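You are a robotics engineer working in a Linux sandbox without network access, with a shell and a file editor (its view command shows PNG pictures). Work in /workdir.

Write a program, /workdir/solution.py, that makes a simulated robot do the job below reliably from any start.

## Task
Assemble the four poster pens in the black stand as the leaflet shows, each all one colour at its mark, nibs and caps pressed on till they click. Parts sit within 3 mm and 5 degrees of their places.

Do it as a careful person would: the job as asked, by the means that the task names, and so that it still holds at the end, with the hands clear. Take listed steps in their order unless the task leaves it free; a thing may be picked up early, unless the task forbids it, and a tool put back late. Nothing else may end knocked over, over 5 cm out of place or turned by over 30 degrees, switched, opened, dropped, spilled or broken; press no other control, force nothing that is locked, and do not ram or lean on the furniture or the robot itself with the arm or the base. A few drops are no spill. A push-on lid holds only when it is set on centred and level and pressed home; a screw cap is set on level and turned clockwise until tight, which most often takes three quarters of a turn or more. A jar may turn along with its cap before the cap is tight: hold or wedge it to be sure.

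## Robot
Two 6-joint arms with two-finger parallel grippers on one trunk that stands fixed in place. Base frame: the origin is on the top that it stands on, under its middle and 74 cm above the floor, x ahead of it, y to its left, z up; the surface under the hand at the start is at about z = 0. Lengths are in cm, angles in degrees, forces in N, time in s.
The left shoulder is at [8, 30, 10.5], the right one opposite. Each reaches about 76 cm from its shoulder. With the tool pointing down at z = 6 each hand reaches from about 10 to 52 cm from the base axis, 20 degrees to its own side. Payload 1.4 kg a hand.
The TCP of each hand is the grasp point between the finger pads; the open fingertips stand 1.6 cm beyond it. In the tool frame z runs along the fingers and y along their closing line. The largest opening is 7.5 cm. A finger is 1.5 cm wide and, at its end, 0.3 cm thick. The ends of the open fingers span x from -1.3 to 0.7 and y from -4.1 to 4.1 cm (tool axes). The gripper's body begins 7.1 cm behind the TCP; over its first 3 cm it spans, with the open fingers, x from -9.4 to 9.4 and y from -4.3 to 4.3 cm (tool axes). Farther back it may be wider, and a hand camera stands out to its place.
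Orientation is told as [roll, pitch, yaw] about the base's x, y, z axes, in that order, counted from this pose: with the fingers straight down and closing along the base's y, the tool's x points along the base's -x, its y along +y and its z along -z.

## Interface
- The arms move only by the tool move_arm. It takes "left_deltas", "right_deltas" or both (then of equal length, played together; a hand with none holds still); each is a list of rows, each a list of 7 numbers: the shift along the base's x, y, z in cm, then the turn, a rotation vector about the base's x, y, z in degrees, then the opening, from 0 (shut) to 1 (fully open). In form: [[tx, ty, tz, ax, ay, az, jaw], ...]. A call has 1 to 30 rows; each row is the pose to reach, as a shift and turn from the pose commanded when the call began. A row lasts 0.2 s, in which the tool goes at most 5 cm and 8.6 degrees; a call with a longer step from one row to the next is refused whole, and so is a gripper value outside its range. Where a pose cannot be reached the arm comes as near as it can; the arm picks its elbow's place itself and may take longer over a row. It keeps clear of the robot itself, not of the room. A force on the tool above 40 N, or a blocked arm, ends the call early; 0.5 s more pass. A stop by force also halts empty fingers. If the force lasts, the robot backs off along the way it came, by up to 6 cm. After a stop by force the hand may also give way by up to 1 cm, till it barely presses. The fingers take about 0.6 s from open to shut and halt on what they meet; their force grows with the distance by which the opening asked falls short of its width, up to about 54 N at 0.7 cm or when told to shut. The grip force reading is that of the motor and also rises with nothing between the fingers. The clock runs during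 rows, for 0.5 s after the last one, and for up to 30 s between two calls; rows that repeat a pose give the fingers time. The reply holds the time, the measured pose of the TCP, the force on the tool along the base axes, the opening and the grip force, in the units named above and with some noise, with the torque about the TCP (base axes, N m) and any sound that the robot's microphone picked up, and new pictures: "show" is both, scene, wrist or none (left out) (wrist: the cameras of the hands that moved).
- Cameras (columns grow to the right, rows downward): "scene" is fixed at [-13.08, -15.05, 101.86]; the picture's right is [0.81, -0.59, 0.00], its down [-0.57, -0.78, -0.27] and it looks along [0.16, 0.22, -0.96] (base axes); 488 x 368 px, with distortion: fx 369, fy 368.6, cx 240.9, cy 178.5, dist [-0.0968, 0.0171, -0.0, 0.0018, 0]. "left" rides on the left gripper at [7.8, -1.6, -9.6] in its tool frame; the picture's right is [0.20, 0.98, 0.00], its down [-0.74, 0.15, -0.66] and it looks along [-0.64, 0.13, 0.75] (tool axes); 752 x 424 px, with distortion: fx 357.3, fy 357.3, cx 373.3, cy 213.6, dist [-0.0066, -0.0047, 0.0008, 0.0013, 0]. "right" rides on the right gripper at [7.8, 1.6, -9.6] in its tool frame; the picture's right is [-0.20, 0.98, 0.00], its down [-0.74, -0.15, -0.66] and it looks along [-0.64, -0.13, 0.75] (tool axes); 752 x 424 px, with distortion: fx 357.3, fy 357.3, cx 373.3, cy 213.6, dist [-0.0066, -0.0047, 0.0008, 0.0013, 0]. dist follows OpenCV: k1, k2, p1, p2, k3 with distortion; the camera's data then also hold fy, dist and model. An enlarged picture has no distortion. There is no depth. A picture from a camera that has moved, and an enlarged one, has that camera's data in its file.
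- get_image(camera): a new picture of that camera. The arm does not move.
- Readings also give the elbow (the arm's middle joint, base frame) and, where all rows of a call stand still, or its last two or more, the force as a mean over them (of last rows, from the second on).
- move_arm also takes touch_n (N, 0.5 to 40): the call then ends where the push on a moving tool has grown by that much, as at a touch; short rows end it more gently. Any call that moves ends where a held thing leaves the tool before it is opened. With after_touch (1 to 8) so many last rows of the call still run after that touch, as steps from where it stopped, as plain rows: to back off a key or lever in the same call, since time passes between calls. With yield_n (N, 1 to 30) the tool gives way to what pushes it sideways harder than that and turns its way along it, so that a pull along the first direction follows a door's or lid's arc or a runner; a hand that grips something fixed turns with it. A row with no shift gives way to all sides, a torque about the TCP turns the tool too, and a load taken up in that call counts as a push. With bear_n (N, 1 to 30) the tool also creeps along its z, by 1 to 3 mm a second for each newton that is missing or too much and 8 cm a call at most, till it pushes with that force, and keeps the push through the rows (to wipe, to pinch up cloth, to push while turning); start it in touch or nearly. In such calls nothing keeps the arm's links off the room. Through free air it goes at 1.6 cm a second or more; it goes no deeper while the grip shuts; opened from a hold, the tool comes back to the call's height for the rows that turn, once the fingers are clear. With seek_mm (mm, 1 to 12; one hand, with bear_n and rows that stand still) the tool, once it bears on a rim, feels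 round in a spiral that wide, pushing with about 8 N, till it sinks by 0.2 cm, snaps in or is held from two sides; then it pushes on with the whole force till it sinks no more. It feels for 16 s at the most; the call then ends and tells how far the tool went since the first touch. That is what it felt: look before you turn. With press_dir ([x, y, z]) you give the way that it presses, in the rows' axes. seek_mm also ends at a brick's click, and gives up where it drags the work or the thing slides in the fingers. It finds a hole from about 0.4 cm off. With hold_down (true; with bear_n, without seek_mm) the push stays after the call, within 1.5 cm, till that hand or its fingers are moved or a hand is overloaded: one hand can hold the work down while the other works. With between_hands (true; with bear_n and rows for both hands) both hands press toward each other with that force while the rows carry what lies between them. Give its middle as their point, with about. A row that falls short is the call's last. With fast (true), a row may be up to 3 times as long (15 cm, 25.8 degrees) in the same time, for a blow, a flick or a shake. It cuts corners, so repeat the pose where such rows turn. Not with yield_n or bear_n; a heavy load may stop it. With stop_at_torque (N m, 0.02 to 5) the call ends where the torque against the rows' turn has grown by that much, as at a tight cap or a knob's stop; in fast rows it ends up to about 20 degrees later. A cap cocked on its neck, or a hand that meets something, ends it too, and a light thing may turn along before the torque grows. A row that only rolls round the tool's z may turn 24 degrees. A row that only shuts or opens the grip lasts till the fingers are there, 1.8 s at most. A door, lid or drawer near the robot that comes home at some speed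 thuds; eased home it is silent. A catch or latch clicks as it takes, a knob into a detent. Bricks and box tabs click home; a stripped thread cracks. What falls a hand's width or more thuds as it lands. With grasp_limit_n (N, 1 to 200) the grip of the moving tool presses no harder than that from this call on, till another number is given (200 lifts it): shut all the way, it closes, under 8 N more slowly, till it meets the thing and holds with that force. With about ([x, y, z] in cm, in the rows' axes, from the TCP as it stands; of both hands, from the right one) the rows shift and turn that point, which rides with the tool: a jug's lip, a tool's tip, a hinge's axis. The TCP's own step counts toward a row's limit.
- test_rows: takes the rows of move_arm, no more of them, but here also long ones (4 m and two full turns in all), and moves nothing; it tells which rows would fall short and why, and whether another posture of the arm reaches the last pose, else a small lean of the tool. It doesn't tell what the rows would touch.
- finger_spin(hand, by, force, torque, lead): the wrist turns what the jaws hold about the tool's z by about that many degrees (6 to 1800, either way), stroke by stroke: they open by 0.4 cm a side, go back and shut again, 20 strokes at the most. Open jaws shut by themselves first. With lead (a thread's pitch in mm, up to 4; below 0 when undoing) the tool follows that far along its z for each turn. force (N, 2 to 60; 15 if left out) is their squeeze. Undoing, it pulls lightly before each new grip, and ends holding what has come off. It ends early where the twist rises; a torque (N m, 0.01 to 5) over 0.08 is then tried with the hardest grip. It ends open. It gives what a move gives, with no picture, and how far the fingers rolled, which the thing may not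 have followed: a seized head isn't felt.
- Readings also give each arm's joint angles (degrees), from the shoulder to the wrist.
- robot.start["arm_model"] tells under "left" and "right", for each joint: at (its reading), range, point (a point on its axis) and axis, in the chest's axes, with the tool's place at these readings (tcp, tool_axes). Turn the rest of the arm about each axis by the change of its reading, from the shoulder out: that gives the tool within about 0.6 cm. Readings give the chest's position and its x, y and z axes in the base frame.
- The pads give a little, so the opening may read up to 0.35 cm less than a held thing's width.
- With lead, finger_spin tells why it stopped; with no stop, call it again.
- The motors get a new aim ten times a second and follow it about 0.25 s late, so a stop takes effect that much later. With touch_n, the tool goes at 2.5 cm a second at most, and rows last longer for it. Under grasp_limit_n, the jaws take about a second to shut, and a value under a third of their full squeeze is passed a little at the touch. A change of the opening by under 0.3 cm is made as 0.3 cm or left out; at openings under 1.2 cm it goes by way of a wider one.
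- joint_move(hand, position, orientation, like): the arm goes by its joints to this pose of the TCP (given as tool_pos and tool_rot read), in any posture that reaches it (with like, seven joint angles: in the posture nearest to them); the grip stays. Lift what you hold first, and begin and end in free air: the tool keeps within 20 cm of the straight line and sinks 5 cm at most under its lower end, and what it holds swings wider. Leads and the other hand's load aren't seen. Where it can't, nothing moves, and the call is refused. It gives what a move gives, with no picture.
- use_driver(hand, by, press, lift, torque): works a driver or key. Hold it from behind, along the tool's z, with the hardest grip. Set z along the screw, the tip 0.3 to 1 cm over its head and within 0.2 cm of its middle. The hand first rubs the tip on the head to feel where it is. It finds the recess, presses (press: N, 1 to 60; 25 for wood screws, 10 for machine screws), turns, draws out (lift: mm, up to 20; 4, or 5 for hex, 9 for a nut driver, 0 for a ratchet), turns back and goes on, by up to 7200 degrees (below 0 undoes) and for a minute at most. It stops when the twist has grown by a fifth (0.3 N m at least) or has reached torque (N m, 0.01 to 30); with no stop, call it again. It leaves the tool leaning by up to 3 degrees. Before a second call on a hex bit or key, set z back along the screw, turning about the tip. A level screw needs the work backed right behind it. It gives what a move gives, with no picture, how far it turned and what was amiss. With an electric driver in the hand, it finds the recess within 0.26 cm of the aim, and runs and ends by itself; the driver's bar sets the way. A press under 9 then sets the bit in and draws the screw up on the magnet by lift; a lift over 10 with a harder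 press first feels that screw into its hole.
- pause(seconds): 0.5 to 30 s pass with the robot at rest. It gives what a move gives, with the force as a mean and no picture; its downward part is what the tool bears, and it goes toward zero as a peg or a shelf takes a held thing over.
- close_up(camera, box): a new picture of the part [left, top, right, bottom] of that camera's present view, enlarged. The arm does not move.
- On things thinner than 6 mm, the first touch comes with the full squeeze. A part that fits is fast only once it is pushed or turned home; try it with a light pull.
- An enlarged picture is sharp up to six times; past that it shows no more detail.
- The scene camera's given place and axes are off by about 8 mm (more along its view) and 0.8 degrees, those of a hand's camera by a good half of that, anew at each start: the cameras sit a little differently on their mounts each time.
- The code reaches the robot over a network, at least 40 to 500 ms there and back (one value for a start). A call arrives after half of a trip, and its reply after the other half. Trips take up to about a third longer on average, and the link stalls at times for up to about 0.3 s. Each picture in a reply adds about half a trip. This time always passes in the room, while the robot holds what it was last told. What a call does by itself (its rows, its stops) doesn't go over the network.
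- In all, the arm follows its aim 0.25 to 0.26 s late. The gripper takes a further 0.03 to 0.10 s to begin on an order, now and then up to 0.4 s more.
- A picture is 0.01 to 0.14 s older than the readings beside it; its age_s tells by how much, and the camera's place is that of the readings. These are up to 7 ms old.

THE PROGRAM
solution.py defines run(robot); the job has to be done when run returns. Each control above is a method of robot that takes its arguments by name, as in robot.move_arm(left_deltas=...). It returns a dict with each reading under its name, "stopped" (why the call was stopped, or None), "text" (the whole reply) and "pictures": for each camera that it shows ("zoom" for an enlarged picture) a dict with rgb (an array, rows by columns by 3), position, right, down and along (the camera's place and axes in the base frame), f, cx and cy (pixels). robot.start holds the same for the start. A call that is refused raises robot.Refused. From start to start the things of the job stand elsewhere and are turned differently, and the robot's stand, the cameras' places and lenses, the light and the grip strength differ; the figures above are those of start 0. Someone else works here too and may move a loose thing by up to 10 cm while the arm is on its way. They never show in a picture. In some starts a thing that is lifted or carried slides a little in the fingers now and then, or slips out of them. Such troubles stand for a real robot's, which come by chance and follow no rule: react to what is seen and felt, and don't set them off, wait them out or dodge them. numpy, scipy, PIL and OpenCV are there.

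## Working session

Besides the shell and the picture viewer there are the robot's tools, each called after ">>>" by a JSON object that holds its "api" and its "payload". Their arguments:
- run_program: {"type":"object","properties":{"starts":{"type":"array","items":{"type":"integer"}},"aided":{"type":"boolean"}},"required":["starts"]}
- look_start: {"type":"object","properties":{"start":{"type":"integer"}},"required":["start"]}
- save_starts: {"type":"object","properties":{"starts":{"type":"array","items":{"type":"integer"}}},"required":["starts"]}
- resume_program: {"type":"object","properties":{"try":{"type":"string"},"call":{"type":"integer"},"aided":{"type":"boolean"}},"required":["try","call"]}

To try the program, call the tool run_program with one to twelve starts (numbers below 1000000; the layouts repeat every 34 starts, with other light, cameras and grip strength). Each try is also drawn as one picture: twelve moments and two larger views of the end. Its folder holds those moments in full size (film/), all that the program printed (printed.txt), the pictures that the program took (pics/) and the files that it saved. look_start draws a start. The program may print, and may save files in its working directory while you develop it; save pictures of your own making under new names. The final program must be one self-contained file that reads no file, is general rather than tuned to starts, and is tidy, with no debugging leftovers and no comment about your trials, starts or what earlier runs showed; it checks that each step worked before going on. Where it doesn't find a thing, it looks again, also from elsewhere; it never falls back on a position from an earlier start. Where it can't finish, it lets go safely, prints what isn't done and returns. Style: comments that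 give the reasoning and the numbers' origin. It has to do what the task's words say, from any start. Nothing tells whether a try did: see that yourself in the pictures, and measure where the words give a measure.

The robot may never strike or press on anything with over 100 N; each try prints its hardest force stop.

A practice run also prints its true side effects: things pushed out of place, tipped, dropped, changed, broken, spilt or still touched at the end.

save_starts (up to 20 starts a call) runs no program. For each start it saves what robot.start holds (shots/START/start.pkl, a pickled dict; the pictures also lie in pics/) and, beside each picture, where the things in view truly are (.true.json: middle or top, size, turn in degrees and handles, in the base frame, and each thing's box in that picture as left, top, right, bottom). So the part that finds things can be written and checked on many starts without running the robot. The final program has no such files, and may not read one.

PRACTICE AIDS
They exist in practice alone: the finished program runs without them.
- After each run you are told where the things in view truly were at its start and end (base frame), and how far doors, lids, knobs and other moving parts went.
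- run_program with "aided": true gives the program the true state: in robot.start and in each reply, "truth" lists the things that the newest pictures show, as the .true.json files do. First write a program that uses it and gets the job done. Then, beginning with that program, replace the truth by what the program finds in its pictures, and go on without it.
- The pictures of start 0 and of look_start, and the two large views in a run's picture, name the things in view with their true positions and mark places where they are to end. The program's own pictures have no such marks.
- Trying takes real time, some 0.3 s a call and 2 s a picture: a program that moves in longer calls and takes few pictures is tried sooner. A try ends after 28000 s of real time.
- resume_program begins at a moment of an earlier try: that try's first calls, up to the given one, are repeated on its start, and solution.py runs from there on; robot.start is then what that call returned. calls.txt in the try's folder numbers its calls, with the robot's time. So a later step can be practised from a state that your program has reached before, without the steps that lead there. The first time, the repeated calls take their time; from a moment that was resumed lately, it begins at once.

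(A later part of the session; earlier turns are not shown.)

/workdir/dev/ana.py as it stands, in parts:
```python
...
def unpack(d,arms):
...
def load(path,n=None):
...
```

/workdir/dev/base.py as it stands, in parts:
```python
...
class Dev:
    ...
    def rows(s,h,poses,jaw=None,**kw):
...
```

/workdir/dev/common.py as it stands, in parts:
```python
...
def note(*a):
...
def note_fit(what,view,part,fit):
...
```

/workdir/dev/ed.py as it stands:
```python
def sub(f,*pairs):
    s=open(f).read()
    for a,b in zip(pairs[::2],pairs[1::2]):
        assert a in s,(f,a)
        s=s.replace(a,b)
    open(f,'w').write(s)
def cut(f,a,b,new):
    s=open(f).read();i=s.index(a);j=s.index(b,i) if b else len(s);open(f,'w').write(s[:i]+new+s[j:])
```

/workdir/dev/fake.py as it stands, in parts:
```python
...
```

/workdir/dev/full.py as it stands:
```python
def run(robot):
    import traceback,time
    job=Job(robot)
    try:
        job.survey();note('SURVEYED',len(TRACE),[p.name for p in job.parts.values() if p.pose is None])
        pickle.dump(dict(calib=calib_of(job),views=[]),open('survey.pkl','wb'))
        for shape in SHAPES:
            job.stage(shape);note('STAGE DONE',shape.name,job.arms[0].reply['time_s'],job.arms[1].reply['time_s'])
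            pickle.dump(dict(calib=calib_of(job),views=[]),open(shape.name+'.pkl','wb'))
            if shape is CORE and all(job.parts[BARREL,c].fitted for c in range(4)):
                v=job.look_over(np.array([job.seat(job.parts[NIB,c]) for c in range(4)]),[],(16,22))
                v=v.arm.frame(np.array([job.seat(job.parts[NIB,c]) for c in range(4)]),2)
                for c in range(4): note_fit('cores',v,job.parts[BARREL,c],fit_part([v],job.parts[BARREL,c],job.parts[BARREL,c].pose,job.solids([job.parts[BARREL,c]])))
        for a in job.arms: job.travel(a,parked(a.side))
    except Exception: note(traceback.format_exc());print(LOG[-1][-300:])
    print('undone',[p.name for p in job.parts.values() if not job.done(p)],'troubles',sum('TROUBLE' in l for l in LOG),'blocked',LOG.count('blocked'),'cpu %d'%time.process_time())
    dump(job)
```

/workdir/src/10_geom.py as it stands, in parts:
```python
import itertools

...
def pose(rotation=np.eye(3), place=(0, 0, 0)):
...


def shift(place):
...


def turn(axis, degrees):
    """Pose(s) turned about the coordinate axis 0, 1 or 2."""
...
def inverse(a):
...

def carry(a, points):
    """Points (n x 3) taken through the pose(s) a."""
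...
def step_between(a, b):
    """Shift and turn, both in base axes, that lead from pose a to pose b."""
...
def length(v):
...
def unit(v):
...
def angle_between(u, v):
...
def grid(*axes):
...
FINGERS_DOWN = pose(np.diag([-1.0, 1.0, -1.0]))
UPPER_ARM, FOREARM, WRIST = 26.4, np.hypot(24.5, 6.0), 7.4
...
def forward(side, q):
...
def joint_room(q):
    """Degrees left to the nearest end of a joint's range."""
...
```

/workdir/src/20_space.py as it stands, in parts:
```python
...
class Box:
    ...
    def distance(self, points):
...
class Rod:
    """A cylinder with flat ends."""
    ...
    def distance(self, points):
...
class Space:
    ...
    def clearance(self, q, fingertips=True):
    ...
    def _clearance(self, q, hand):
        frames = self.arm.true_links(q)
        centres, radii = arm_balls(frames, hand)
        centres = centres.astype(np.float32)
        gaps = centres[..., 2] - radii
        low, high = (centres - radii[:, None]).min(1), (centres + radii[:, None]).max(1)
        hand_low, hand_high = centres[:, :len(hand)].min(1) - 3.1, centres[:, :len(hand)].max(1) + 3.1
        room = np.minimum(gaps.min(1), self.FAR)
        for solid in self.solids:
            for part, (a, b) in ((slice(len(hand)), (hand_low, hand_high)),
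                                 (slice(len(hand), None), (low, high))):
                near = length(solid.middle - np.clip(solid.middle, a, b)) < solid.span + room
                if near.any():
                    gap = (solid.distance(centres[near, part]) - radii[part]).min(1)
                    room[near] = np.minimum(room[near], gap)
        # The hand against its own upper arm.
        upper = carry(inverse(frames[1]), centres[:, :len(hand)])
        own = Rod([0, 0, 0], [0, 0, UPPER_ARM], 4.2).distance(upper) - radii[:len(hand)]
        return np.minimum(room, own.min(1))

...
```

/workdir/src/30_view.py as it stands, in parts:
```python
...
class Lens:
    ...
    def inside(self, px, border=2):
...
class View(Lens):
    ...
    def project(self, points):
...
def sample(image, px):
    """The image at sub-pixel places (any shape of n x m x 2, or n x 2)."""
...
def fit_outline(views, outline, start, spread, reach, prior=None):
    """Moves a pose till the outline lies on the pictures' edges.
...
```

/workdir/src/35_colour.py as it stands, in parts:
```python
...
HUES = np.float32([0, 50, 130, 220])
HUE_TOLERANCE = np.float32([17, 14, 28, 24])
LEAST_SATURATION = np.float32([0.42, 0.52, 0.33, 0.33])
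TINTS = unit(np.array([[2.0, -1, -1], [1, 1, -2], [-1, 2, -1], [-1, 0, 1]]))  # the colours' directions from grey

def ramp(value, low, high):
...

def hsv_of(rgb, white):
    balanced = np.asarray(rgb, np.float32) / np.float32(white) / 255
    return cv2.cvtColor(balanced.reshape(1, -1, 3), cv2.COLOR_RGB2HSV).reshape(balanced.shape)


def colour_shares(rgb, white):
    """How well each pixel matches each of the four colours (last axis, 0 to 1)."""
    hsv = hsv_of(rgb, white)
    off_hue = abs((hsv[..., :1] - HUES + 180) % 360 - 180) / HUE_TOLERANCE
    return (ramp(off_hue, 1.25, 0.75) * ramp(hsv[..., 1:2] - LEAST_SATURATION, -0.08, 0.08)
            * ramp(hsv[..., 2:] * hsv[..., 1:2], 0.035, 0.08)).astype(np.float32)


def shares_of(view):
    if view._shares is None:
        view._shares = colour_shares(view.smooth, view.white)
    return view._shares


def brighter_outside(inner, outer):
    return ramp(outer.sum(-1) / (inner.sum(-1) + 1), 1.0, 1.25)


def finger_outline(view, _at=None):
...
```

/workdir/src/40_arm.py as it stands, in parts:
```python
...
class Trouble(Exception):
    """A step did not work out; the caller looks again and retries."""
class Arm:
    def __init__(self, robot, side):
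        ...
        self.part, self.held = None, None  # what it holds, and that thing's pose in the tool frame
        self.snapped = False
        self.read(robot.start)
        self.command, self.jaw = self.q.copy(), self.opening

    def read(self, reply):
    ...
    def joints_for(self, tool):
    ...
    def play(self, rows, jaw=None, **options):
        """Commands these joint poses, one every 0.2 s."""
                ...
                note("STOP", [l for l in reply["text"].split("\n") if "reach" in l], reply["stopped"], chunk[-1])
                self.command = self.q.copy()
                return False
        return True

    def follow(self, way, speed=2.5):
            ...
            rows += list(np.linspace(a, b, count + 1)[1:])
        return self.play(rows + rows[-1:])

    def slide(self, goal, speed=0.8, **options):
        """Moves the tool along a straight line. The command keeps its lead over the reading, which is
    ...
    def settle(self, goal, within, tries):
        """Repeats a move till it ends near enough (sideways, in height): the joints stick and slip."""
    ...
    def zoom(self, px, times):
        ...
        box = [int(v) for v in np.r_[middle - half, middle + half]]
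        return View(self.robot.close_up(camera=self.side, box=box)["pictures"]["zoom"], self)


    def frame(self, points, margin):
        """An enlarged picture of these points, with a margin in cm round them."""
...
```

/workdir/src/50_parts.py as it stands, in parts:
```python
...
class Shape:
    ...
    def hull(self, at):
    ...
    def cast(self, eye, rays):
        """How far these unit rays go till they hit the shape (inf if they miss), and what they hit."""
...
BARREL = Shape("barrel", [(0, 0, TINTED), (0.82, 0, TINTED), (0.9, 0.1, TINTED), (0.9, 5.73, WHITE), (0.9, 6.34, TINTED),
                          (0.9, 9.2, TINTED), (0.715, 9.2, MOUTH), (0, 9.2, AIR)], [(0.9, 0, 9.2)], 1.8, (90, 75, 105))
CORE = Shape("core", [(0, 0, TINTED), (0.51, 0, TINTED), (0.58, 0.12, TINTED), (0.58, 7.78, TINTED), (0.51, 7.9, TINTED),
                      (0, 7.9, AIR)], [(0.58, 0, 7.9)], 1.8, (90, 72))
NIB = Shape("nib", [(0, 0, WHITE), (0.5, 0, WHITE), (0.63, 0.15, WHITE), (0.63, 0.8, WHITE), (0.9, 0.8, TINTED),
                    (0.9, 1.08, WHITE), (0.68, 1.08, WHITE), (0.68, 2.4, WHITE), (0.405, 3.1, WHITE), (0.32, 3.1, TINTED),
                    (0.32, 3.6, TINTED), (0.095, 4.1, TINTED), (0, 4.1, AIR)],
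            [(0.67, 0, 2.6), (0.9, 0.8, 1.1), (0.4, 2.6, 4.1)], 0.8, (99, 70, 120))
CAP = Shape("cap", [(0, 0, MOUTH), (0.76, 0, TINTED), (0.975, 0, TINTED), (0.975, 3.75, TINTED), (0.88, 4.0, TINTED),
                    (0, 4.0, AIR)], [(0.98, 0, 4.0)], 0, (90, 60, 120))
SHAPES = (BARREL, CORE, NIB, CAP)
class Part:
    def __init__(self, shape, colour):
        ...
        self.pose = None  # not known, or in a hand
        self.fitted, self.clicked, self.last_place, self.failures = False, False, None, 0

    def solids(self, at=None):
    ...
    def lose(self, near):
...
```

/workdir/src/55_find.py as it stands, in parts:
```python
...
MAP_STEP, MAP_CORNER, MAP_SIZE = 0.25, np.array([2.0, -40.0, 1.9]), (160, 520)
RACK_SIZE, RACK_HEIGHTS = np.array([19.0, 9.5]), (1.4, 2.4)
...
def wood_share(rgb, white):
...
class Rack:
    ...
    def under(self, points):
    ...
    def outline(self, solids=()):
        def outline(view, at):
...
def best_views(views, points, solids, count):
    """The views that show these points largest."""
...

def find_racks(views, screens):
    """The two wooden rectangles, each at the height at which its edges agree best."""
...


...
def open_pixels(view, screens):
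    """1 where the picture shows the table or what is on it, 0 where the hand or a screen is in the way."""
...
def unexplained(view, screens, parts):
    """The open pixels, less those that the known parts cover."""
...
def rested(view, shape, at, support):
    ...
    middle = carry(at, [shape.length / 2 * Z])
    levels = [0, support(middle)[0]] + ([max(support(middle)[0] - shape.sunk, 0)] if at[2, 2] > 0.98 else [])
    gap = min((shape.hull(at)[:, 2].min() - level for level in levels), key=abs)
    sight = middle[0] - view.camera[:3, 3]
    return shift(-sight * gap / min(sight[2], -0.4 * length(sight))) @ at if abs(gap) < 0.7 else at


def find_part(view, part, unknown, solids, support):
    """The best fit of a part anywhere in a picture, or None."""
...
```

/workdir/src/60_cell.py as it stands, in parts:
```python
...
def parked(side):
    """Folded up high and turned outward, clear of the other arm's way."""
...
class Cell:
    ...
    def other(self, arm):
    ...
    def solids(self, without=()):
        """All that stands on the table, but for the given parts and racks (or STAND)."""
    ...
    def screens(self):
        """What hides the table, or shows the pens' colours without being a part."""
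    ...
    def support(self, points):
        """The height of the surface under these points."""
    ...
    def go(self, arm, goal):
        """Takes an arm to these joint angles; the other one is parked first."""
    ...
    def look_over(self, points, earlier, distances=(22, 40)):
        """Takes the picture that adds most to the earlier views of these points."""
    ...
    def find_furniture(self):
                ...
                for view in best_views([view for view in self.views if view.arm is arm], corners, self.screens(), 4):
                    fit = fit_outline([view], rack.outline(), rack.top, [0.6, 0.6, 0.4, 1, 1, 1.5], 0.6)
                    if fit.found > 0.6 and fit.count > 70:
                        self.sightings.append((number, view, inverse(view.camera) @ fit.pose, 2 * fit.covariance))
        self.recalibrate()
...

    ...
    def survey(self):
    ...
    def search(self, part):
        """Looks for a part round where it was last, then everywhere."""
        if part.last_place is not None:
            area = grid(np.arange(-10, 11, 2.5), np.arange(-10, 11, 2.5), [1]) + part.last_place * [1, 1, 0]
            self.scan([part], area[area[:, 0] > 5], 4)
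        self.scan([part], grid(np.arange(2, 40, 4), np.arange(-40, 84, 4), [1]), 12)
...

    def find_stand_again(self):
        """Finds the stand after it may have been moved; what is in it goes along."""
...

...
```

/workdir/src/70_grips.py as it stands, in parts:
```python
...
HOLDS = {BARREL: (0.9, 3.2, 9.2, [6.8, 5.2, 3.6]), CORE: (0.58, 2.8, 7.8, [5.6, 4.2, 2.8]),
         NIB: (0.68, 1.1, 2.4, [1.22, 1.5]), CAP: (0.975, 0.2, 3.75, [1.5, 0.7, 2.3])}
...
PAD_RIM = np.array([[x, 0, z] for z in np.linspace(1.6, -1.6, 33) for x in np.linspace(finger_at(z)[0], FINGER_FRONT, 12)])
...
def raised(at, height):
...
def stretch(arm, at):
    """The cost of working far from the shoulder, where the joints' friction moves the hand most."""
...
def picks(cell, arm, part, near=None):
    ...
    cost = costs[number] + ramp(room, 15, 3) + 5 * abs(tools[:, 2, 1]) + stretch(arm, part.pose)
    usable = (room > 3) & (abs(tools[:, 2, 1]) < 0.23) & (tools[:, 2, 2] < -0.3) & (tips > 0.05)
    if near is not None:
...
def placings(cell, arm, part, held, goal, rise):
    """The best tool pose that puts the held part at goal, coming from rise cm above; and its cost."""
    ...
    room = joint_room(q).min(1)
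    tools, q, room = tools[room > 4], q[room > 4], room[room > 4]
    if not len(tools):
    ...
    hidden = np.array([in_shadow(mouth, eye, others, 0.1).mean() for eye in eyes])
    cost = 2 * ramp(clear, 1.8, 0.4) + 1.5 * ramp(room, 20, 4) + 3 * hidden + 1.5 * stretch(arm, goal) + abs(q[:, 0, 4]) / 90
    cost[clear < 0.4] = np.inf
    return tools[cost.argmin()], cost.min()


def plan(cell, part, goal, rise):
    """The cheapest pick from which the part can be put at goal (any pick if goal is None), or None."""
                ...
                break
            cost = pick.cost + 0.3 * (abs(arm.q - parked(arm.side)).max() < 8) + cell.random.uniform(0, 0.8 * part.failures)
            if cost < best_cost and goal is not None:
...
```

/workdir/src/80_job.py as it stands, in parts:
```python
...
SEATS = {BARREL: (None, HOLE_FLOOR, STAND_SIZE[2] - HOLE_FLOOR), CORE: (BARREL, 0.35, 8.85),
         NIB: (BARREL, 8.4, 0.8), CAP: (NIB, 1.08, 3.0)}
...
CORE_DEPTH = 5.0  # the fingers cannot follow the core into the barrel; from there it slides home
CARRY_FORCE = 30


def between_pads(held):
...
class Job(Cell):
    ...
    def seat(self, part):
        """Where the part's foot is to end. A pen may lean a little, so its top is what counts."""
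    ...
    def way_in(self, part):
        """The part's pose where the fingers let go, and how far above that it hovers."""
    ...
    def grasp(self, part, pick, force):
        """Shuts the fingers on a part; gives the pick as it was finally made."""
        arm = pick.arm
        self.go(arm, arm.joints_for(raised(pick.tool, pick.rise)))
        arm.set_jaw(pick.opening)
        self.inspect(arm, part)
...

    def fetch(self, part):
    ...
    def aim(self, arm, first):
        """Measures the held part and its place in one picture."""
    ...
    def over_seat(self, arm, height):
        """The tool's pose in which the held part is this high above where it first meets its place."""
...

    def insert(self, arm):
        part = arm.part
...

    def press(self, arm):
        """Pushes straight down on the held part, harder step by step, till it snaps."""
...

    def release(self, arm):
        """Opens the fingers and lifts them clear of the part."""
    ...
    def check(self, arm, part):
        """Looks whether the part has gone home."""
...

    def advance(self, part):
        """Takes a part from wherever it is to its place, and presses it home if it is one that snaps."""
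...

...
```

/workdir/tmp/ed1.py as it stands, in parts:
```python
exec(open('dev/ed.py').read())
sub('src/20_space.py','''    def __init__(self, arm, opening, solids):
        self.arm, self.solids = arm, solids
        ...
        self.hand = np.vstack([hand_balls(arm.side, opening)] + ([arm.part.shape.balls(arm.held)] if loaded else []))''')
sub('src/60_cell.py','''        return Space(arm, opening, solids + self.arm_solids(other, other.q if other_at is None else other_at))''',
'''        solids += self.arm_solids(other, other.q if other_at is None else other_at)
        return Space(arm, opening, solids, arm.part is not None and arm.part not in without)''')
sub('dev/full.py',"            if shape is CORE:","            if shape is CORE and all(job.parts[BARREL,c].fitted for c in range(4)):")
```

```bash
cd /workdir; cat > tmp/p2.py <<'EOF'
exec(open('/workdir/dev/ana.py').read())
cell,D=load('runs/020_start17/state.pkl');cell.surveyed=True
part=cell.parts[CORE,3];goal,rise=cell.way_in(part);print(goal[:3,3],rise)
for arm in cell.arms:
  for held in [shift([1.11,0,7.23])@turn(1,180-13),shift([1.11,0,7.23])@turn(1,180+13)]:
    tools = goal @ turn(2, np.arange(0, 360, 10)) @ inverse(held)
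    q = arm.joints_for(raised(tools[:, None], np.array([0, rise / 2, rise])))
    room = joint_room(q).min(1)
    pen = [other for other in cell.parts.values() if other.colour == part.colour and other.fitted]
    space = cell.space(arm, 2.2, [part] + pen, other_at=parked(cell.other(arm).side))
    clear = space.clearance(np.nan_to_num(q.reshape(-1, 6))).reshape(-1, 3).min(1)
    print(arm.side,held[:3,2]);
    for k in np.flatnonzero(room>0): print('  ',k*10,room[k].round(1),clear[k].round(2),q[k,2].round())
EOF
python3 tmp/p2.py; cat tmp/p1.py
```

```text
[10.09  8.79  7.77] 4.3
left [ 0.22  0.   -0.97]
left [-0.22  0.   -0.97]
   240 0.5 3.0 [-76. -12.  98.  87. -12. -43.]
   250 1.9 3.0 [-76. -12.  99.  86. -10. -33.]
   260 3.0 3.0 [-76. -13.  99.  85.  -8. -23.]
   270 3.7 3.0 [-76. -13.  99.  84.  -6. -14.]
   280 4.0 3.0 [-76. -13.  99.  84.  -3.  -4.]
   290 3.9 3.0 [-76. -13.  99.  84.  -1.   6.]
   300 3.5 3.0 [-76. -13.  99.  85.   1.  16.]
   310 2.6 3.0 [-76. -13.  99.  85.   3.  25.]
   320 1.5 3.0 [-76. -12.  99.  87.   5.  35.]
right [ 0.22  0.   -0.97]
   210 3.3 -1.29 [100.  15.  76.  85. -14. 114.]
   320 3.3 3.0 [  70.   15.   76.   85.   11. -107.]
right [-0.22  0.   -0.97]
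   70 0.8 -1.14 [ 85.  28.  53.  87.  -5. -11.]
   80 1.3 -1.14 [85. 27. 53. 87. -3. -2.]
   90 1.3 -1.14 [85. 27. 53. 87. -1.  8.]
   100 0.8 -1.15 [85. 28. 53. 87.  2. 18.]
exec(open('/workdir/dev/ana.py').read())
ECHO=1
cell,D=load('/workdir/runs/015_start17/survey.pkl');cell.surveyed=True
nm={'barrel':'pen barrel','core':'ink core','nib':'pen nib','cap':'pen cap'}
for p in cell.parts.values():
    t=cell.truth.get(COLOURS[p.colour]+' '+nm[p.shape.name])
    if p.name=='green core': t=dict(centre=[16.4,43,4.55],tilt=0,foot_top_z=[.6,0])
    if t['tilt']==0:
        c=np.array(t['centre'])+([.7,.55,0] if t['centre'][1]>10 else [.9,.45,0]);c[2]=t['foot_top_z'][0];p.pose=shift(c)
pickle.dump(dict(calib=calib_of(cell)),open('/workdir/tmp/c17.pkl','wb'))
for a in cell.arms: a.q=parked(a.side)
print({s.name:len(g[0]) for s,g in GRIPS.items()})
for S,z,rise in ((BARREL,.7,4.5),(CORE,4.4,7),(NIB,9.1,2.3),(CAP,10.2,4.5)):
    for c in range(4):
        p=cell.parts[S,c];goal=cell.stand@shift([SLOT_X[c],HOLE_Y,z]);t=time.time()
        k=plan(cell,p,goal,rise)
        if k:
            T,cost=placings(cell,k.arm,p,k.held,goal,rise);print('   ',k.arm.joints_for(k.tool).round(),k.arm.joints_for(T).round(),round(time.time()-t,1),k.held[:3,3])
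        p.pose=goal if S is not CORE else raised(goal,-3.3);p.fitted=True
```

```bash
cd /workdir; cat > tmp/ed2.py <<'EOF'
exec(open('dev/ed.py').read())
cut('src/35_colour.py','def hsv_of','def shares_of','''def hsv_of(rgb, white):
    """Hue, saturation and value without the light's cast. Channels that sunlight has clipped are put
    back as in grey, or in a hue of 40 degrees, between those of wood and yellow."""
    clipped = np.moveaxis(rgb > CLIPPED, -1, 0)
    red, green, blue = np.moveaxis(np.asarray(rgb, np.float32) / np.float32(white) / 255, -1, 0)
    blue = np.maximum(blue, clipped[2] * np.minimum(red, green))
    green = np.maximum(green, clipped[1] * clipped[0] * blue)
    red = np.maximum(red, clipped[0] * (green + np.float32(0.48) * (green - blue)))
    return cv2.cvtColor(np.stack([red, green, blue], -1).reshape(1, -1, 3), cv2.COLOR_RGB2HSV).reshape(rgb.shape)


def colour_shares(rgb, white):
    """How well each pixel matches each of the four colours (last axis, 0 to 1)."""
    hsv = hsv_of(rgb, white)
    off_hue = abs((hsv[..., :1] - HUES + 180) % 360 - 180) / HUE_TOLERANCE
    shares = (ramp(off_hue, 1.25, 0.75) * ramp(hsv[..., 1:2] - LEAST_SATURATION, -0.08, 0.08)
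              * ramp(hsv[..., 2:] * hsv[..., 1:2], 0.035, 0.08)).astype(np.float32)
    # In the sun yellow bleaches to white, so glare may or may not be yellow.
    shares[..., 1] = np.maximum(shares[..., 1], 0.45 * (rgb[..., :2].min(-1) > CLIPPED))
    return shares


''')
sub('src/35_colour.py',"TINTS = unit","CLIPPED = 247\nTINTS = unit")
cut('src/55_find.py','def find_racks','\n\n# -----','''def sight_rack(view, rack):
    """The rack's fit in one picture, if that shows most of its outline."""
    fit = fit_outline([view], rack.outline(), rack.top, [0.6, 0.6, 0.4, 1, 1, 1.5], 0.6)
    return fit if fit.found > 0.55 and fit.count > 70 else None


def find_racks(views, screens):
    """Up to two wooden rectangles, each at the height at which its edges agree best."""
    cells = grid(*map(np.arange, MAP_SIZE), [0]) * MAP_STEP + MAP_CORNER
    wood, total = np.zeros((2, len(cells)))
    for view in views:
        px, lines = view.project(cells), view.camera[:3, 3] - cells
        # Near views from above count most; what the parts cover counts for nothing.
        worth = ramp(length(lines), 70, 25) * ramp(unit(lines)[:, 2], 0.3, 0.8) * view.inside(px)
        worth *= sample(open_pixels(view, screens) * (1 - shares_of(view).max(-1)), px)
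        wood, total = wood + worth * (sample(wood_share(view.smooth, view.white), px) - 0.5), total + worth
    wood = (wood / (total + 0.1)).reshape(MAP_SIZE)
    places, headings, scores = grid(*[np.arange(-48, 49) * MAP_STEP] * 2, [0]), np.arange(-180, 0, 3), []
    for heading in headings:
        out = (abs(carry(turn(2, -heading), places)[:, :2]) - RACK_SIZE / 2).max(1).reshape(97, 97)
        inner, border = out < 0, (out > 0.3) & (out < 1.5)
        scores.append(cv2.filter2D(wood, -1, inner / inner.sum() - border / border.sum(), borderType=cv2.BORDER_CONSTANT))
    scores, racks = np.array(scores), []
    while len(racks) < 2 and scores.max() > 0.25:
        k, i, j = np.unravel_index(scores.argmax(), scores.shape)
        scores[:, max(i - 60, 0):i + 60, max(j - 60, 0):j + 60] = 0
        middle = (MAP_CORNER + np.array([i, j, 0]) * MAP_STEP) * [1, 1, 0]
        tries = [Rack(shift(middle + height * Z) @ turn(2, headings[k])) for height in RACK_HEIGHTS]
        near = best_views(views, carry(tries[0].top, grid([-7, 7], [-3, 3], [0])), screens, 6)
        fits = [fit_outline(near, rack.outline(), rack.top, [1, 1, 0.01, 0.01, 0.01, 4], 0.8) for rack in tries]
        rack = Rack(max(fits, key=lambda fit: fit.found).pose)
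        note("rack?", rack.top[:3, 3], [round(f.found, 2) for f in fits], [(round(f.found, 2), f.count) for f in (fit_outline([view], rack.outline(), rack.top, [0.6, 0.6, 0.4, 1, 1, 1.5], 0.6) for view in near)])
        if any(sight_rack(view, rack) for view in near):  # a wooden floor or a carton has no such outline
            racks.append(rack)
    return racks
''')
sub('src/60_cell.py','''                    fit = fit_outline([view], rack.outline(), rack.top, [0.6, 0.6, 0.4, 1, 1, 1.5], 0.6)
                    if fit.found > 0.6 and fit.count > 70:
''','''                    fit = sight_rack(view, rack)
                    if fit:
''')
EOF
python3 tmp/ed2.py; cat > tmp/r2.py <<'EOF'
exec(open('/workdir/dev/ana.py').read())
ECHO=1
for p in ['runs/020_start7/state.pkl','runs/020_start17/state.pkl','runs/019_start4/state.pkl']+glob.glob('runs/01[45]_start*/survey.pkl'):
    cell,D=load(p);print(p,len(cell.views))
    if len(cell.views)>5: racks=find_racks(cell.views[:14],cell.screens())
    if 'start7' in p:
        cell.racks=racks;arms={a.side:a for a in cell.arms};part=cell.parts[BARREL,1]
        for q in cell.parts.values(): q.pose=None
        for k in (0,1,7,21,25,26,27,28,29,30,31,32):
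            d,local,_=D['shots'][k];arms[d['side']].local=local;v=unpack(d,arms)
            f=find_part(v,part,unexplained(v,cell.screens(),[]),cell.solids(),cell.support);note_fit('seen',v,part,f)
EOF
python3 tmp/r2.py
```

```text
runs/020_start7/state.pkl 72
rack? [ 18.27 -11.33   1.4 ] [np.float64(0.72), np.float64(0.3)] [(np.float64(0.9), 100), (np.float64(0.82), 150), (np.float64(0.71), 150), (np.float64(0.83), 103), (np.float64(0.87), 61), (np.float64(0.78), 80)]
rack? [18.55 36.3   2.4 ] [np.float64(0.4), np.float64(0.61)] [(np.float64(0.82), 135), (np.float64(0.58), 150), (np.float64(0.65), 135), (np.float64(0.7), 92), (np.float64(0.76), 63)]
seen #0 yellow barrel m0.24 f0.32 n144 [20.61 47.91  9.33] tilt 178.5
seen #1 yellow barrel m0.63 f0.71 n190 [19.85 44.17 -0.2 ] tilt 1.0
seen #2 yellow barrel m0.30 f0.42 n200 [20.45 43.93  0.26] tilt 1.4
seen #3 yellow barrel m0.53 f0.61 n178 [19.99 43.76 -0.04] tilt 1.6
seen #4 yellow barrel m0.80 f0.90 n206 [20.3  44.2   0.68] tilt 0.5
seen #5 yellow barrel m0.90 f0.94 n193 [20.28 43.9   0.65] tilt 0.2
seen #6 yellow barrel m0.70 f0.75 n166 [20.38 43.96  0.62] tilt 0.3
seen #7 yellow barrel m0.65 f0.74 n201 [20.27 44.17  0.53] tilt 0.2
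seen #8 yellow barrel m0.84 f0.91 n201 [20.4  43.88  0.79] tilt 0.1
seen #9 yellow barrel m0.48 f0.53 n196 [20.24 43.96  0.69] tilt 0.0
seen #10 yellow barrel m0.80 f0.88 n172 [20.43 44.06  0.71] tilt 0.6
runs/020_start17/state.pkl 25
rack? [ 19.88 -11.19   1.4 ] [np.float64(0.76), np.float64(0.22)] [(np.float64(0.83), 150), (np.float64(0.77), 150), (np.float64(0.77), 150), (np.float64(0.85), 130), (np.float64(0.72), 100), (np.float64(0.82), 72)]
rack? [19.71 36.06  2.4 ] [np.float64(0.4), np.float64(0.6)] [(np.float64(0.76), 135), (np.float64(0.61), 150), (np.float64(0.64), 135), (np.float64(0.74), 135), (np.float64(0.82), 68), (np.float64(0.73), 104)]
runs/019_start4/state.pkl 27
rack? [ 18.5  -11.4    1.41] [np.float64(0.84), np.float64(0.23)] [(np.float64(0.79), 135), (np.float64(0.81), 81), (np.float64(0.96), 135), (np.float64(0.83), 135), (np.float64(0.85), 131)]
rack? [18.29 35.72  2.4 ] [np.float64(0.33), np.float64(0.49)] [(np.float64(0.64), 95), (np.float64(0.57), 135), (np.float64(0.72), 116), (np.float64(0.6), 150), (np.float64(0.65), 135), (np.float64(0.64), 94)]
runs/015_start17/survey.pkl 24
rack? [ 19.9  -11.09   1.4 ] [np.float64(0.76), np.float64(0.29)] [(np.float64(0.84), 150), (np.float64(0.73), 150), (np.float64(0.77), 150), (np.float64(0.85), 130), (np.float64(0.84), 79)]
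rack? [19.67 35.93  2.4 ] [np.float64(0.38), np.float64(0.62)] [(np.float64(0.76), 135), (np.float64(0.64), 150), (np.float64(0.74), 135), (np.float64(0.68), 149), (np.float64(0.81), 68), (np.float64(0.74), 106)]
```

```bash
cd /workdir; grep -n "joint_move\|test_rows" dev/*.py tmp/*.py | head -5; cat > tmp/ed3.py <<'EOF'
exec(open('dev/ed.py').read())
sub('src/55_find.py','''    levels = [0, support(middle)[0]] + ([max(support(middle)[0] - shape.sunk, 0)] if at[2, 2] > 0.98 else [])
''','''    ground, upright = support(middle)[0], at[2, 2] > 0.98
    levels = [ground, max(ground - shape.sunk, 0) if upright else 0]
''','if abs(gap) < 0.7 else at','if abs(gap) < 0.7 + 0.4 * upright else at',
'''        note("rack?", rack.top[:3, 3], [round(f.found, 2) for f in fits], [(round(f.found, 2), f.count) for f in (fit_outline([view], rack.outline(), rack.top, [0.6, 0.6, 0.4, 1, 1, 1.5], 0.6) for view in near)])
''','''        note("rack?", rack.top[:3, 3], np.array([f.found for f in fits]))
''')
sub('src/20_space.py','''        # The hand against its own upper arm.
''','''        # The hand against its own upper arm; the robot itself keeps about 0.7 cm off that.
''','Rod([0, 0, 0], [0, 0, UPPER_ARM], 4.2)','Rod([0, 0, -1], [0, 0, UPPER_ARM], 4.8)')
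sub('src/50_parts.py','''        self.fitted, self.clicked, self.last_place, self.failures = False, False, None, 0
''','''        self.fitted, self.clicked, self.last_place = False, False, None
        self.failures, self.tried = 0, []  # tried: the tool's poses in which it was to be gripped
''')
sub('src/70_grips.py','''    usable = (room > 3)''','''    if near is None:  # a grip that came to nothing is not the first choice again
        cost += sum(1.5 * ramp(length(step_between(old, tools)[:, 3:]), 40, 10) for old in part.tried)
    usable = (room > 3)''',
'''tools[room > 4], q[room > 4], room[room > 4]''','''tools[room > 1], q[room > 1], room[room > 1]''',
'''    cost = 2 * ramp(clear, 1.8, 0.4) + 1.5 * ramp(room, 20, 4) + 3 * hidden + 1.5 * stretch(arm, goal) + abs(q[:, 0, 4]) / 90
    cost[clear < 0.4] = np.inf
''','''    cost = 2 * ramp(clear, 1.8, 0.4) + 1.5 * ramp(room, 20, 4) + 3 * hidden + 1.5 * stretch(arm, goal) + abs(q[:, 0, 4]) / 90
    # The grip that comes about differs a little from the planned one, so plans should not go to the limits.
    cost += 4 * ramp(clear, 0.7, 0.2) + 4 * ramp(room, 6, 1)
    cost[clear < 0.2] = np.inf
''',
''' + cell.random.uniform(0, 0.8 * part.failures)''','')
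sub('src/40_arm.py','''        self.snapped = False
        self.read''','''        self.snapped = self.adrift = False
        self.read''','''                self.command = self.q.copy()
''','''                self.command, self.adrift = self.q.copy(), True  # where the command stopped is not told
''','''        return self.play(rows + rows[-1:])
''','''        if not self.play(rows + rows[-1:]):
            return False
        if self.adrift:  # only this control takes a pose rather than a step
            at = forward(self.side, self.command) @ FINGERS_DOWN
            angles = Rotation.from_matrix(at[:3, :3]).as_euler("xyz", degrees=True)
            with contextlib.suppress(self.robot.Refused):
                self.read(self.robot.joint_move(hand=self.side, position=at[:3, 3].tolist(), orientation=angles.tolist(),
                                                like=list(self.reply[self.side + "_joint angles"])))
                note("resync", self.q - self.command)
                self.adrift = False
        return True
''','''["pictures"]["zoom"], self)


''','''["pictures"]["zoom"], self)

''')
sub('src/10_geom.py','import itertools','import contextlib\nimport itertools')
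sub('src/60_cell.py','''        if part.last_place is not None:
''','''        if part.last_place is not None:
            self.find_rack_again(part)
''','''    def find_stand_again(self):''','''    def find_rack_again(self, part):
        """A part that is not in its place may have gone with its rack; then so have the others."""
        for rack in [rack for rack in self.racks if rack.under(part.last_place[None])[0]]:
            area, views = grid(np.arange(-15, 16, 3), np.arange(-15, 16, 3), [0]) + rack.top[:3, 3], []
            while len(views) < 4 and not any(sight_rack(view, rack) for view in views):
                views.append(self.look_over(area, views, (26, 38)))
            for found in find_racks(views, self.screens()) if len(views) == 4 else ():
                if found.height == rack.height:
                    top = min(found.top, found.top @ turn(2, 180), key=lambda top: angle_between(top[:3, 0], rack.top[:3, 0]))
                    move = top @ inverse(rack.top)
                    note("rack moved", step_between(rack.top, top))
                    for other in self.parts.values():
                        if other.pose is not None and rack.under(other.pose[None, :3, 3])[0]:
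                            other.pose = move @ other.pose
                    part.last_place = carry(move, [part.last_place])[0]
                    self.racks[self.racks.index(rack)] = Rack(top)

    def find_stand_again(self):''')
sub('src/80_job.py','''        self.go(arm, arm.joints_for(raised(pick.tool, pick.rise)))
''','''        part.tried.append(pick.tool)
        self.go(arm, arm.joints_for(raised(pick.tool, pick.rise)))
''')
cut('src/80_job.py','    def insert(self','    def press(self','''    def lower(self, arm, heights, aside=0):
        """Takes the held part down through these heights; False where something is in its way."""
        return all(arm.settle(shift(aside * np.ones(3)) @ self.over_seat(arm, height), (np.inf, 0.24), 2) for height in heights)

    def insert(self, arm):
        part = arm.part
        goal, rise = self.way_in(part)
        tool, cost = placings(self, arm, part, arm.held, goal, rise)
        if cost == np.inf:
            raise Trouble("the hand has no room to put the %s in" % part.name)
        self.go(arm, arm.joints_for(raised(tool, rise)))
        self.aim(arm, True)
        arm.snapped = False
        arm.settle(self.over_seat(arm, 0.9), (0.3, 0.3), 3)
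        depth = SEATS[part.shape][2] - (0.1 if part.shape is BARREL else 0.25)
        if part.shape is CORE:
            depth = min(CORE_DEPTH, carry(inverse(arm.held), PAD_RIM)[:, 2].min() - 0.4)
        # The wrist is too soft to slide a part that has caught on the rim, so it lifts off and tries anew,
        # in a widening spiral. Going steadily down keeps the joints' friction on one side, and errors small.
        for attempt in range(9):
            above, aside = arm.command, carry(turn(2, 137 * attempt), [0.07 * np.sqrt(max(attempt - 1, 0)) * X])[0]
            for height in (0.6, 0.35):
                arm.slide(self.over_seat(arm, height))
            if attempt % 3 == 0:
                self.aim(arm, False)
            if self.lower(arm, np.linspace(0.1, -min(depth, 0.8), 4), aside):
                break
            note("blocked")
            arm.play(np.linspace(arm.command, above, 4)[1:])
            arm.slide(self.over_seat(arm, 1.0))
        else:
            raise Trouble("the %s does not go in" % part.name)
        part.fitted = True
        self.lower(arm, np.linspace(-0.8, -depth, int(depth / 0.7) + 1)[1:])
        note("in", (arm.tool @ arm.held)[:3, 3] - self.seat(part), arm.reply[arm.side + "_ft_force"])

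    def put_down(self, arm):
        """Sets the held part down on a free patch of the table, standing or lying as the grip allows."""
        part, shape = arm.part, arm.part.shape
        spots = grid(np.arange(10, 29, 2), np.arange(-34, max(40, *(rack.top[1, 3] for rack in self.racks)), 2), [1])
        room = np.min([solid.distance(spots) for solid in self.solids()], 0)
        worth = np.minimum(room, shape.length / 2 + 4) - [stretch(arm, shift(spot)) for spot in spots]
        options = []
        for _ in range(4):
            spot = spots[worth.argmax()]
            worth[length(spots - spot) < 6] = -99
            for tilt, heading in [(0, 0)] + [(shape.lying[0], heading) for heading in range(0, 360, 30)]:
                goal = shift(spot) @ turn(2, heading) @ turn(1, tilt) @ shift(-Z * shape.length / 2)
                goal = raised(goal, 0.3 - shape.hull(goal)[:, 2].min())
                options.append(placings(self, arm, part, arm.held, goal, 3))
        tool, cost = min(options, key=lambda option: option[1])
        if cost == np.inf:
            raise Trouble("there is no room to put the %s down" % part.name)
        note("put down", part.name, (tool @ arm.held)[:3, 3], (tool @ arm.held)[:3, 2], cost)
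        self.go(arm, arm.joints_for(raised(tool, 3)))
        for height in (2, 1.2, 0.6, 0.2, -0.1, -0.3):
            arm.slide(raised(tool, height))
        self.release(arm)
        part.tried = []

''')
cut('src/80_job.py','    def advance(self',None,'''    def holder(self, part):
        return next((arm for arm in self.arms if arm.part is part), None)

    def advance(self, part):
        """Takes a part from wherever it is to its place, and presses it home if it is one that snaps."""
        if self.stand_in_doubt:
            self.find_stand_again()
            self.stand_in_doubt = False
        if not part.fitted:
            if self.holder(part) is None and part.pose is None:
                self.search(part)
            arm = self.holder(part) or self.fetch(part)
            self.insert(arm)
            # Fingers that lie across the pen cannot press: the wrist would give way.
            if part.shape in (NIB, CAP) and (arm.snapped or angle_between(arm.tool[:3, 2], -Z) < 35):
                self.press(arm)
            self.release(arm)
            self.check(arm, part)
        if not self.done(part):
            pick = plan(self, part, None, 0)
            if pick is None:
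                raise Trouble("there is no grip to press the %s with" % part.name)
            arm = pick.arm
            arm.snapped = False
            self.grasp(part, pick, 200)
            self.press(arm)
            self.release(arm)
            self.check(arm, part)
        if not self.done(part):
            raise Trouble("the %s did not snap" % part.name)

    def done(self, part):
        return part.fitted and (part.clicked or part.shape in (BARREL, CORE))

    def recover(self):
        """After a trouble: notes what has slipped out, and lifts the hands off the work."""
        for arm in self.arms:
            if arm.part:
                arm.play([arm.command] * 4)  # empty fingers have shut by then
                if arm.part.fitted:
                    self.release(arm)
                elif arm.opening < HOLDS[arm.part.shape][0]:
                    note("lost", arm.part.name, arm.tool[:3, 3])
                    arm.part.lose(arm.tool)
                    arm.part = None
            for _ in range(4):
                up = raised(arm.tool, 1.2)
                if self.space(arm, arm.opening).clearance(arm.q)[0] > 1 or joint_room(arm.joints_for(up)) < 0:
                    break
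                arm.slide(up)

    def attempt(self, step, *arguments):
        """Runs a step; after a trouble the hands are made safe, and False is given."""
        try:
            step(*arguments)
            return True
        except Trouble as trouble:
            note("TROUBLE", trouble)
            with contextlib.suppress(Trouble):
                self.recover()
            return False

    def stage(self, shape):
        """One step of the leaflet, for all pens that have come this far."""
        before = SHAPES[:SHAPES.index(shape)]
        parts = [self.parts[shape, colour] for colour in range(4) if all(self.done(self.parts[s, colour]) for s in before)]
        while left := [part for part in parts if not self.done(part) and part.failures < PATIENCE]:
            # A part that gave trouble comes last: its neighbours may make room.
            part = min(left, key=lambda part: (part.failures, part.pose is None or part.pose[2, 2] < 0.9))
            # While it is in the hand it gets a second chance; after that, a new grip.
            if self.attempt(self.advance, part) or self.holder(part) and self.attempt(self.advance, part):
                continue
            part.failures += 1
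            for _ in range(3):
                if self.holder(part):
                    self.attempt(self.put_down, self.holder(part))
            if self.holder(part):
                raise Trouble("the %s could not be put down" % part.name)
''')
sub('src/80_job.py','CARRY_FORCE = 30\n','CARRY_FORCE = 30\nPATIENCE = 5  # tries for each part\n')
cut('dev/full.py','            if shape is CORE','        for a in job.arms','')
EOF
python3 tmp/ed3.py; dev/mk.sh dev/full.py
```

```text
(no output)
```

>>> {"api": "run_program", "payload": {"starts": [4,7,25]}}

```text
start 4: the program ran to its end; ended at 1570 s after 828 calls; force stops 0; side effects: none; picture: runs/021_start4/film.png
truly, at the start (base frame, cm): iron pen stand middle [24.0, 11.9, 1.9], turned 79.0 degrees; red pen barrel middle [21.6, 33.0, 5.2], turned -90.0 degrees; red ink core middle [16.4, 38.0, 4.6], turned -90.0 degrees; yellow pen barrel middle [21.6, 43.0, 5.2], turned -90.0 degrees; green pen barrel middle [21.6, 28.0, 5.2], turned -90.0 degrees; green ink core middle [16.4, 43.0, 4.6], turned -90.0 degrees; blue pen barrel middle [21.6, 38.0, 5.2], turned -90.0 degrees; blue ink core middle [16.4, 33.0, 4.6], turned -90.0 degrees; red pen nib middle [16.4, -19.0, 2.7], turned -90.0 degrees; red pen cap middle [21.6, -4.0, 3.4], turned -90.0 degrees; yellow pen nib middle [16.4, -9.0, 2.7], turned -90.0 degrees; yellow pen cap middle [21.6, -14.0, 3.4], turned -90.0 degrees; green pen nib middle [16.4, -4.0, 2.7], turned -90.0 degrees; green pen cap middle [23.6, -23.2, 1.0], turned -96.0 degrees; blue pen cap middle [21.6, -9.0, 3.4], turned -90.0 degrees; barrel rack middle [19.0, 35.5, 1.2], turned -90.0 degrees
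truly, at the end (base frame, cm): iron pen stand middle [24.0, 11.9, 1.9], turned 79.0 degrees; red pen barrel middle [22.1, 4.7, 5.6], turned 168.0 degrees; yellow pen barrel middle [23.0, 9.6, 5.6], turned 178.0 degrees; green pen barrel middle [24.0, 14.5, 5.6], turned -139.0 degrees; blue pen barrel middle [25.0, 19.3, 5.6], turned -174.0 degrees; blue ink core middle [25.1, 19.3, 5.3], turned -61.0 degrees; red pen nib middle [22.1, 4.7, 11.5], turned -10.0 degrees; red pen cap middle [22.1, 4.7, 12.5], turned 9.0 degrees; yellow pen nib middle [23.0, 9.6, 11.5], turned 11.0 degrees; yellow pen cap middle [23.0, 9.6, 12.5], turned -86.0 degrees; green pen nib middle [24.0, 14.5, 11.5], turned -138.0 degrees; green pen cap middle [24.0, 14.5, 12.5], turned 178.0 degrees; blue pen nib middle [10.2, 6.0, 0.7], turned 169.0 degrees; blue pen cap middle [21.6, -9.0, 3.4], turned -90.0 degrees; barrel rack middle [19.0, 35.5, 1.2], turned -90.0 degrees
undone ['blue nib', 'blue cap'] troubles 15 blocked 11 cpu 189

start 7: the program ran to its end; ended at 1334 s after 670 calls; force stops 0; side effects: none; picture: runs/021_start7/film.png
truly, at the start (base frame, cm): iron pen stand middle [17.3, 12.3, 1.9], turned 25.0 degrees; red pen barrel middle [22.1, 33.8, 5.2], turned -84.0 degrees; red ink core middle [16.4, 38.2, 4.6], turned -84.0 degrees; yellow pen barrel middle [21.1, 43.7, 5.2], turned -84.0 degrees; yellow ink core middle [17.4, 28.3, 4.6], turned -84.0 degrees; green pen barrel middle [22.6, 28.8, 5.2], turned -84.0 degrees; green ink core middle [15.9, 43.2, 4.6], turned -84.0 degrees; blue pen barrel middle [21.6, 38.7, 5.2], turned -84.0 degrees; blue ink core middle [16.9, 33.2, 4.6], turned -84.0 degrees; red pen nib middle [16.4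, -19.0, 2.7], turned -90.0 degrees; yellow pen nib middle [16.4, -9.0, 2.7], turned -90.0 degrees; yellow pen cap middle [21.6, -14.0, 3.4], turned -90.0 degrees; green pen cap middle [21.6, -19.0, 3.4], turned -90.0 degrees; blue pen nib middle [16.4, -14.0, 2.7], turned -90.0 degrees; blue pen cap middle [19.9, -6.6, 2.4], turned -139.0 degrees; barrel rack middle [19.2, 36.0, 1.2], turned -84.0 degrees
truly, at the end (base frame, cm): iron pen stand middle [17.3, 12.3, 1.9], turned 25.0 degrees; red pen barrel middle [10.3, 9.4, 5.6], turned 146.0 degrees; yellow ink core middle [17.4, 28.3, 4.6], turned -84.0 degrees; green pen barrel middle [19.4, 13.7, 5.6], turned -153.0 degrees; green ink core middle [15.9, 43.2, 4.6], turned -84.0 degrees; blue pen barrel middle [23.9, 15.9, 5.6], turned -129.0 degrees; red pen nib middle [10.3, 9.4, 11.5], turned -81.0 degrees; red pen cap middle [26.8, 2.9, 1.0], turned 55.0 degrees; yellow pen nib middle [16.4, -9.0, 2.7], turned -90.0 degrees; yellow pen cap middle [21.6, -14.0, 3.4], turned -90.0 degrees; green pen cap middle [21.6, -19.0, 3.4], turned -90.0 degrees; blue pen nib middle [23.9, 15.9, 11.5], turned -64.0 degrees; blue pen cap middle [22.6, -34.0, 2.0], turned -139.0 degrees; barrel rack middle [19.2, 36.0, 1.2], turned -84.0 degrees
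undone ['yellow core', 'green core', 'yellow nib', 'green nib', 'red cap', 'yellow cap', 'green cap', 'blue cap'] troubles 25 blocked 11 cpu 211

start 25: the program did not end by itself; ended at 852 s after 527 calls; force stops 0; side effects: pen nib yellow is still touched; picture: runs/021_start25/film.png
truly, at the start (base frame, cm): iron pen stand middle [19.6, 13.1, 1.9], turned 9.0 degrees; red pen barrel middle [21.6, 33.0, 5.2], turned -90.0 degrees; red ink core middle [16.4, 38.0, 4.6], turned -90.0 degrees; yellow pen barrel middle [21.6, 43.0, 5.2], turned -90.0 degrees; green pen barrel middle [21.6, 28.0, 5.2], turned -90.0 degrees; green ink core middle [16.4, 43.0, 4.6], turned -90.0 degrees; blue pen barrel middle [21.6, 38.0, 5.2], turned -90.0 degrees; blue ink core middle [16.4, 33.0, 4.6], turned -90.0 degrees; red pen nib middle [16.4, -19.0, 2.7], turned -90.0 degrees; red pen cap middle [21.6, -4.0, 3.4], turned -90.0 degrees; yellow pen nib middle [16.4, -9.0, 2.7], turned -90.0 degrees; yellow pen cap middle [21.6, -14.0, 3.4], turned -90.0 degrees; green pen nib middle [11.7, -3.5, 0.7], turned -43.0 degrees; green pen cap middle [21.6, -19.0, 3.4], turned -90.0 degrees; blue pen nib middle [16.4, -14.0, 2.7], turned -90.0 degrees; blue pen cap middle [21.6, -9.0, 3.4], turned -90.0 degrees
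truly, at the end (base frame, cm): iron pen stand middle [19.6, 13.1, 1.9], turned 9.0 degrees; red pen barrel middle [12.2, 12.3, 5.6], turned -105.0 degrees; yellow pen barrel middle [17.1, 13.1, 5.6], turned 106.0 degrees; yellow ink core middle [17.1, 13.2, 5.3], turned 135.0 degrees; green pen barrel middle [22.1, 14.0, 5.6], turned 178.0 degrees; blue pen barrel middle [26.9, 14.8, 5.6], turned -146.0 degrees; red pen nib middle [12.2, 12.3, 11.5], turned -86.0 degrees; red pen cap middle [21.6, -4.0, 3.4], turned -90.0 degrees; yellow pen nib middle [16.8, 13.2, 14.3], turned -82.0 degrees; yellow pen cap middle [21.6, -14.0, 3.4], turned -90.0 degrees; green pen nib middle [11.7, -3.5, 0.7], turned -43.0 degrees; green pen cap middle [21.6, -19.0, 3.4], turned -90.0 degrees; blue pen nib middle [16.4, -14.0, 2.7], turned -90.0 degrees; blue pen cap middle [21.6, -9.0, 3.4], turned -90.0 degrees; barrel rack middle [19.0, 35.5, 1.2], turned -90.0 degrees; pen set leaflet middle [43.5, 15.6, 13.3], turned -88.0 degrees
```

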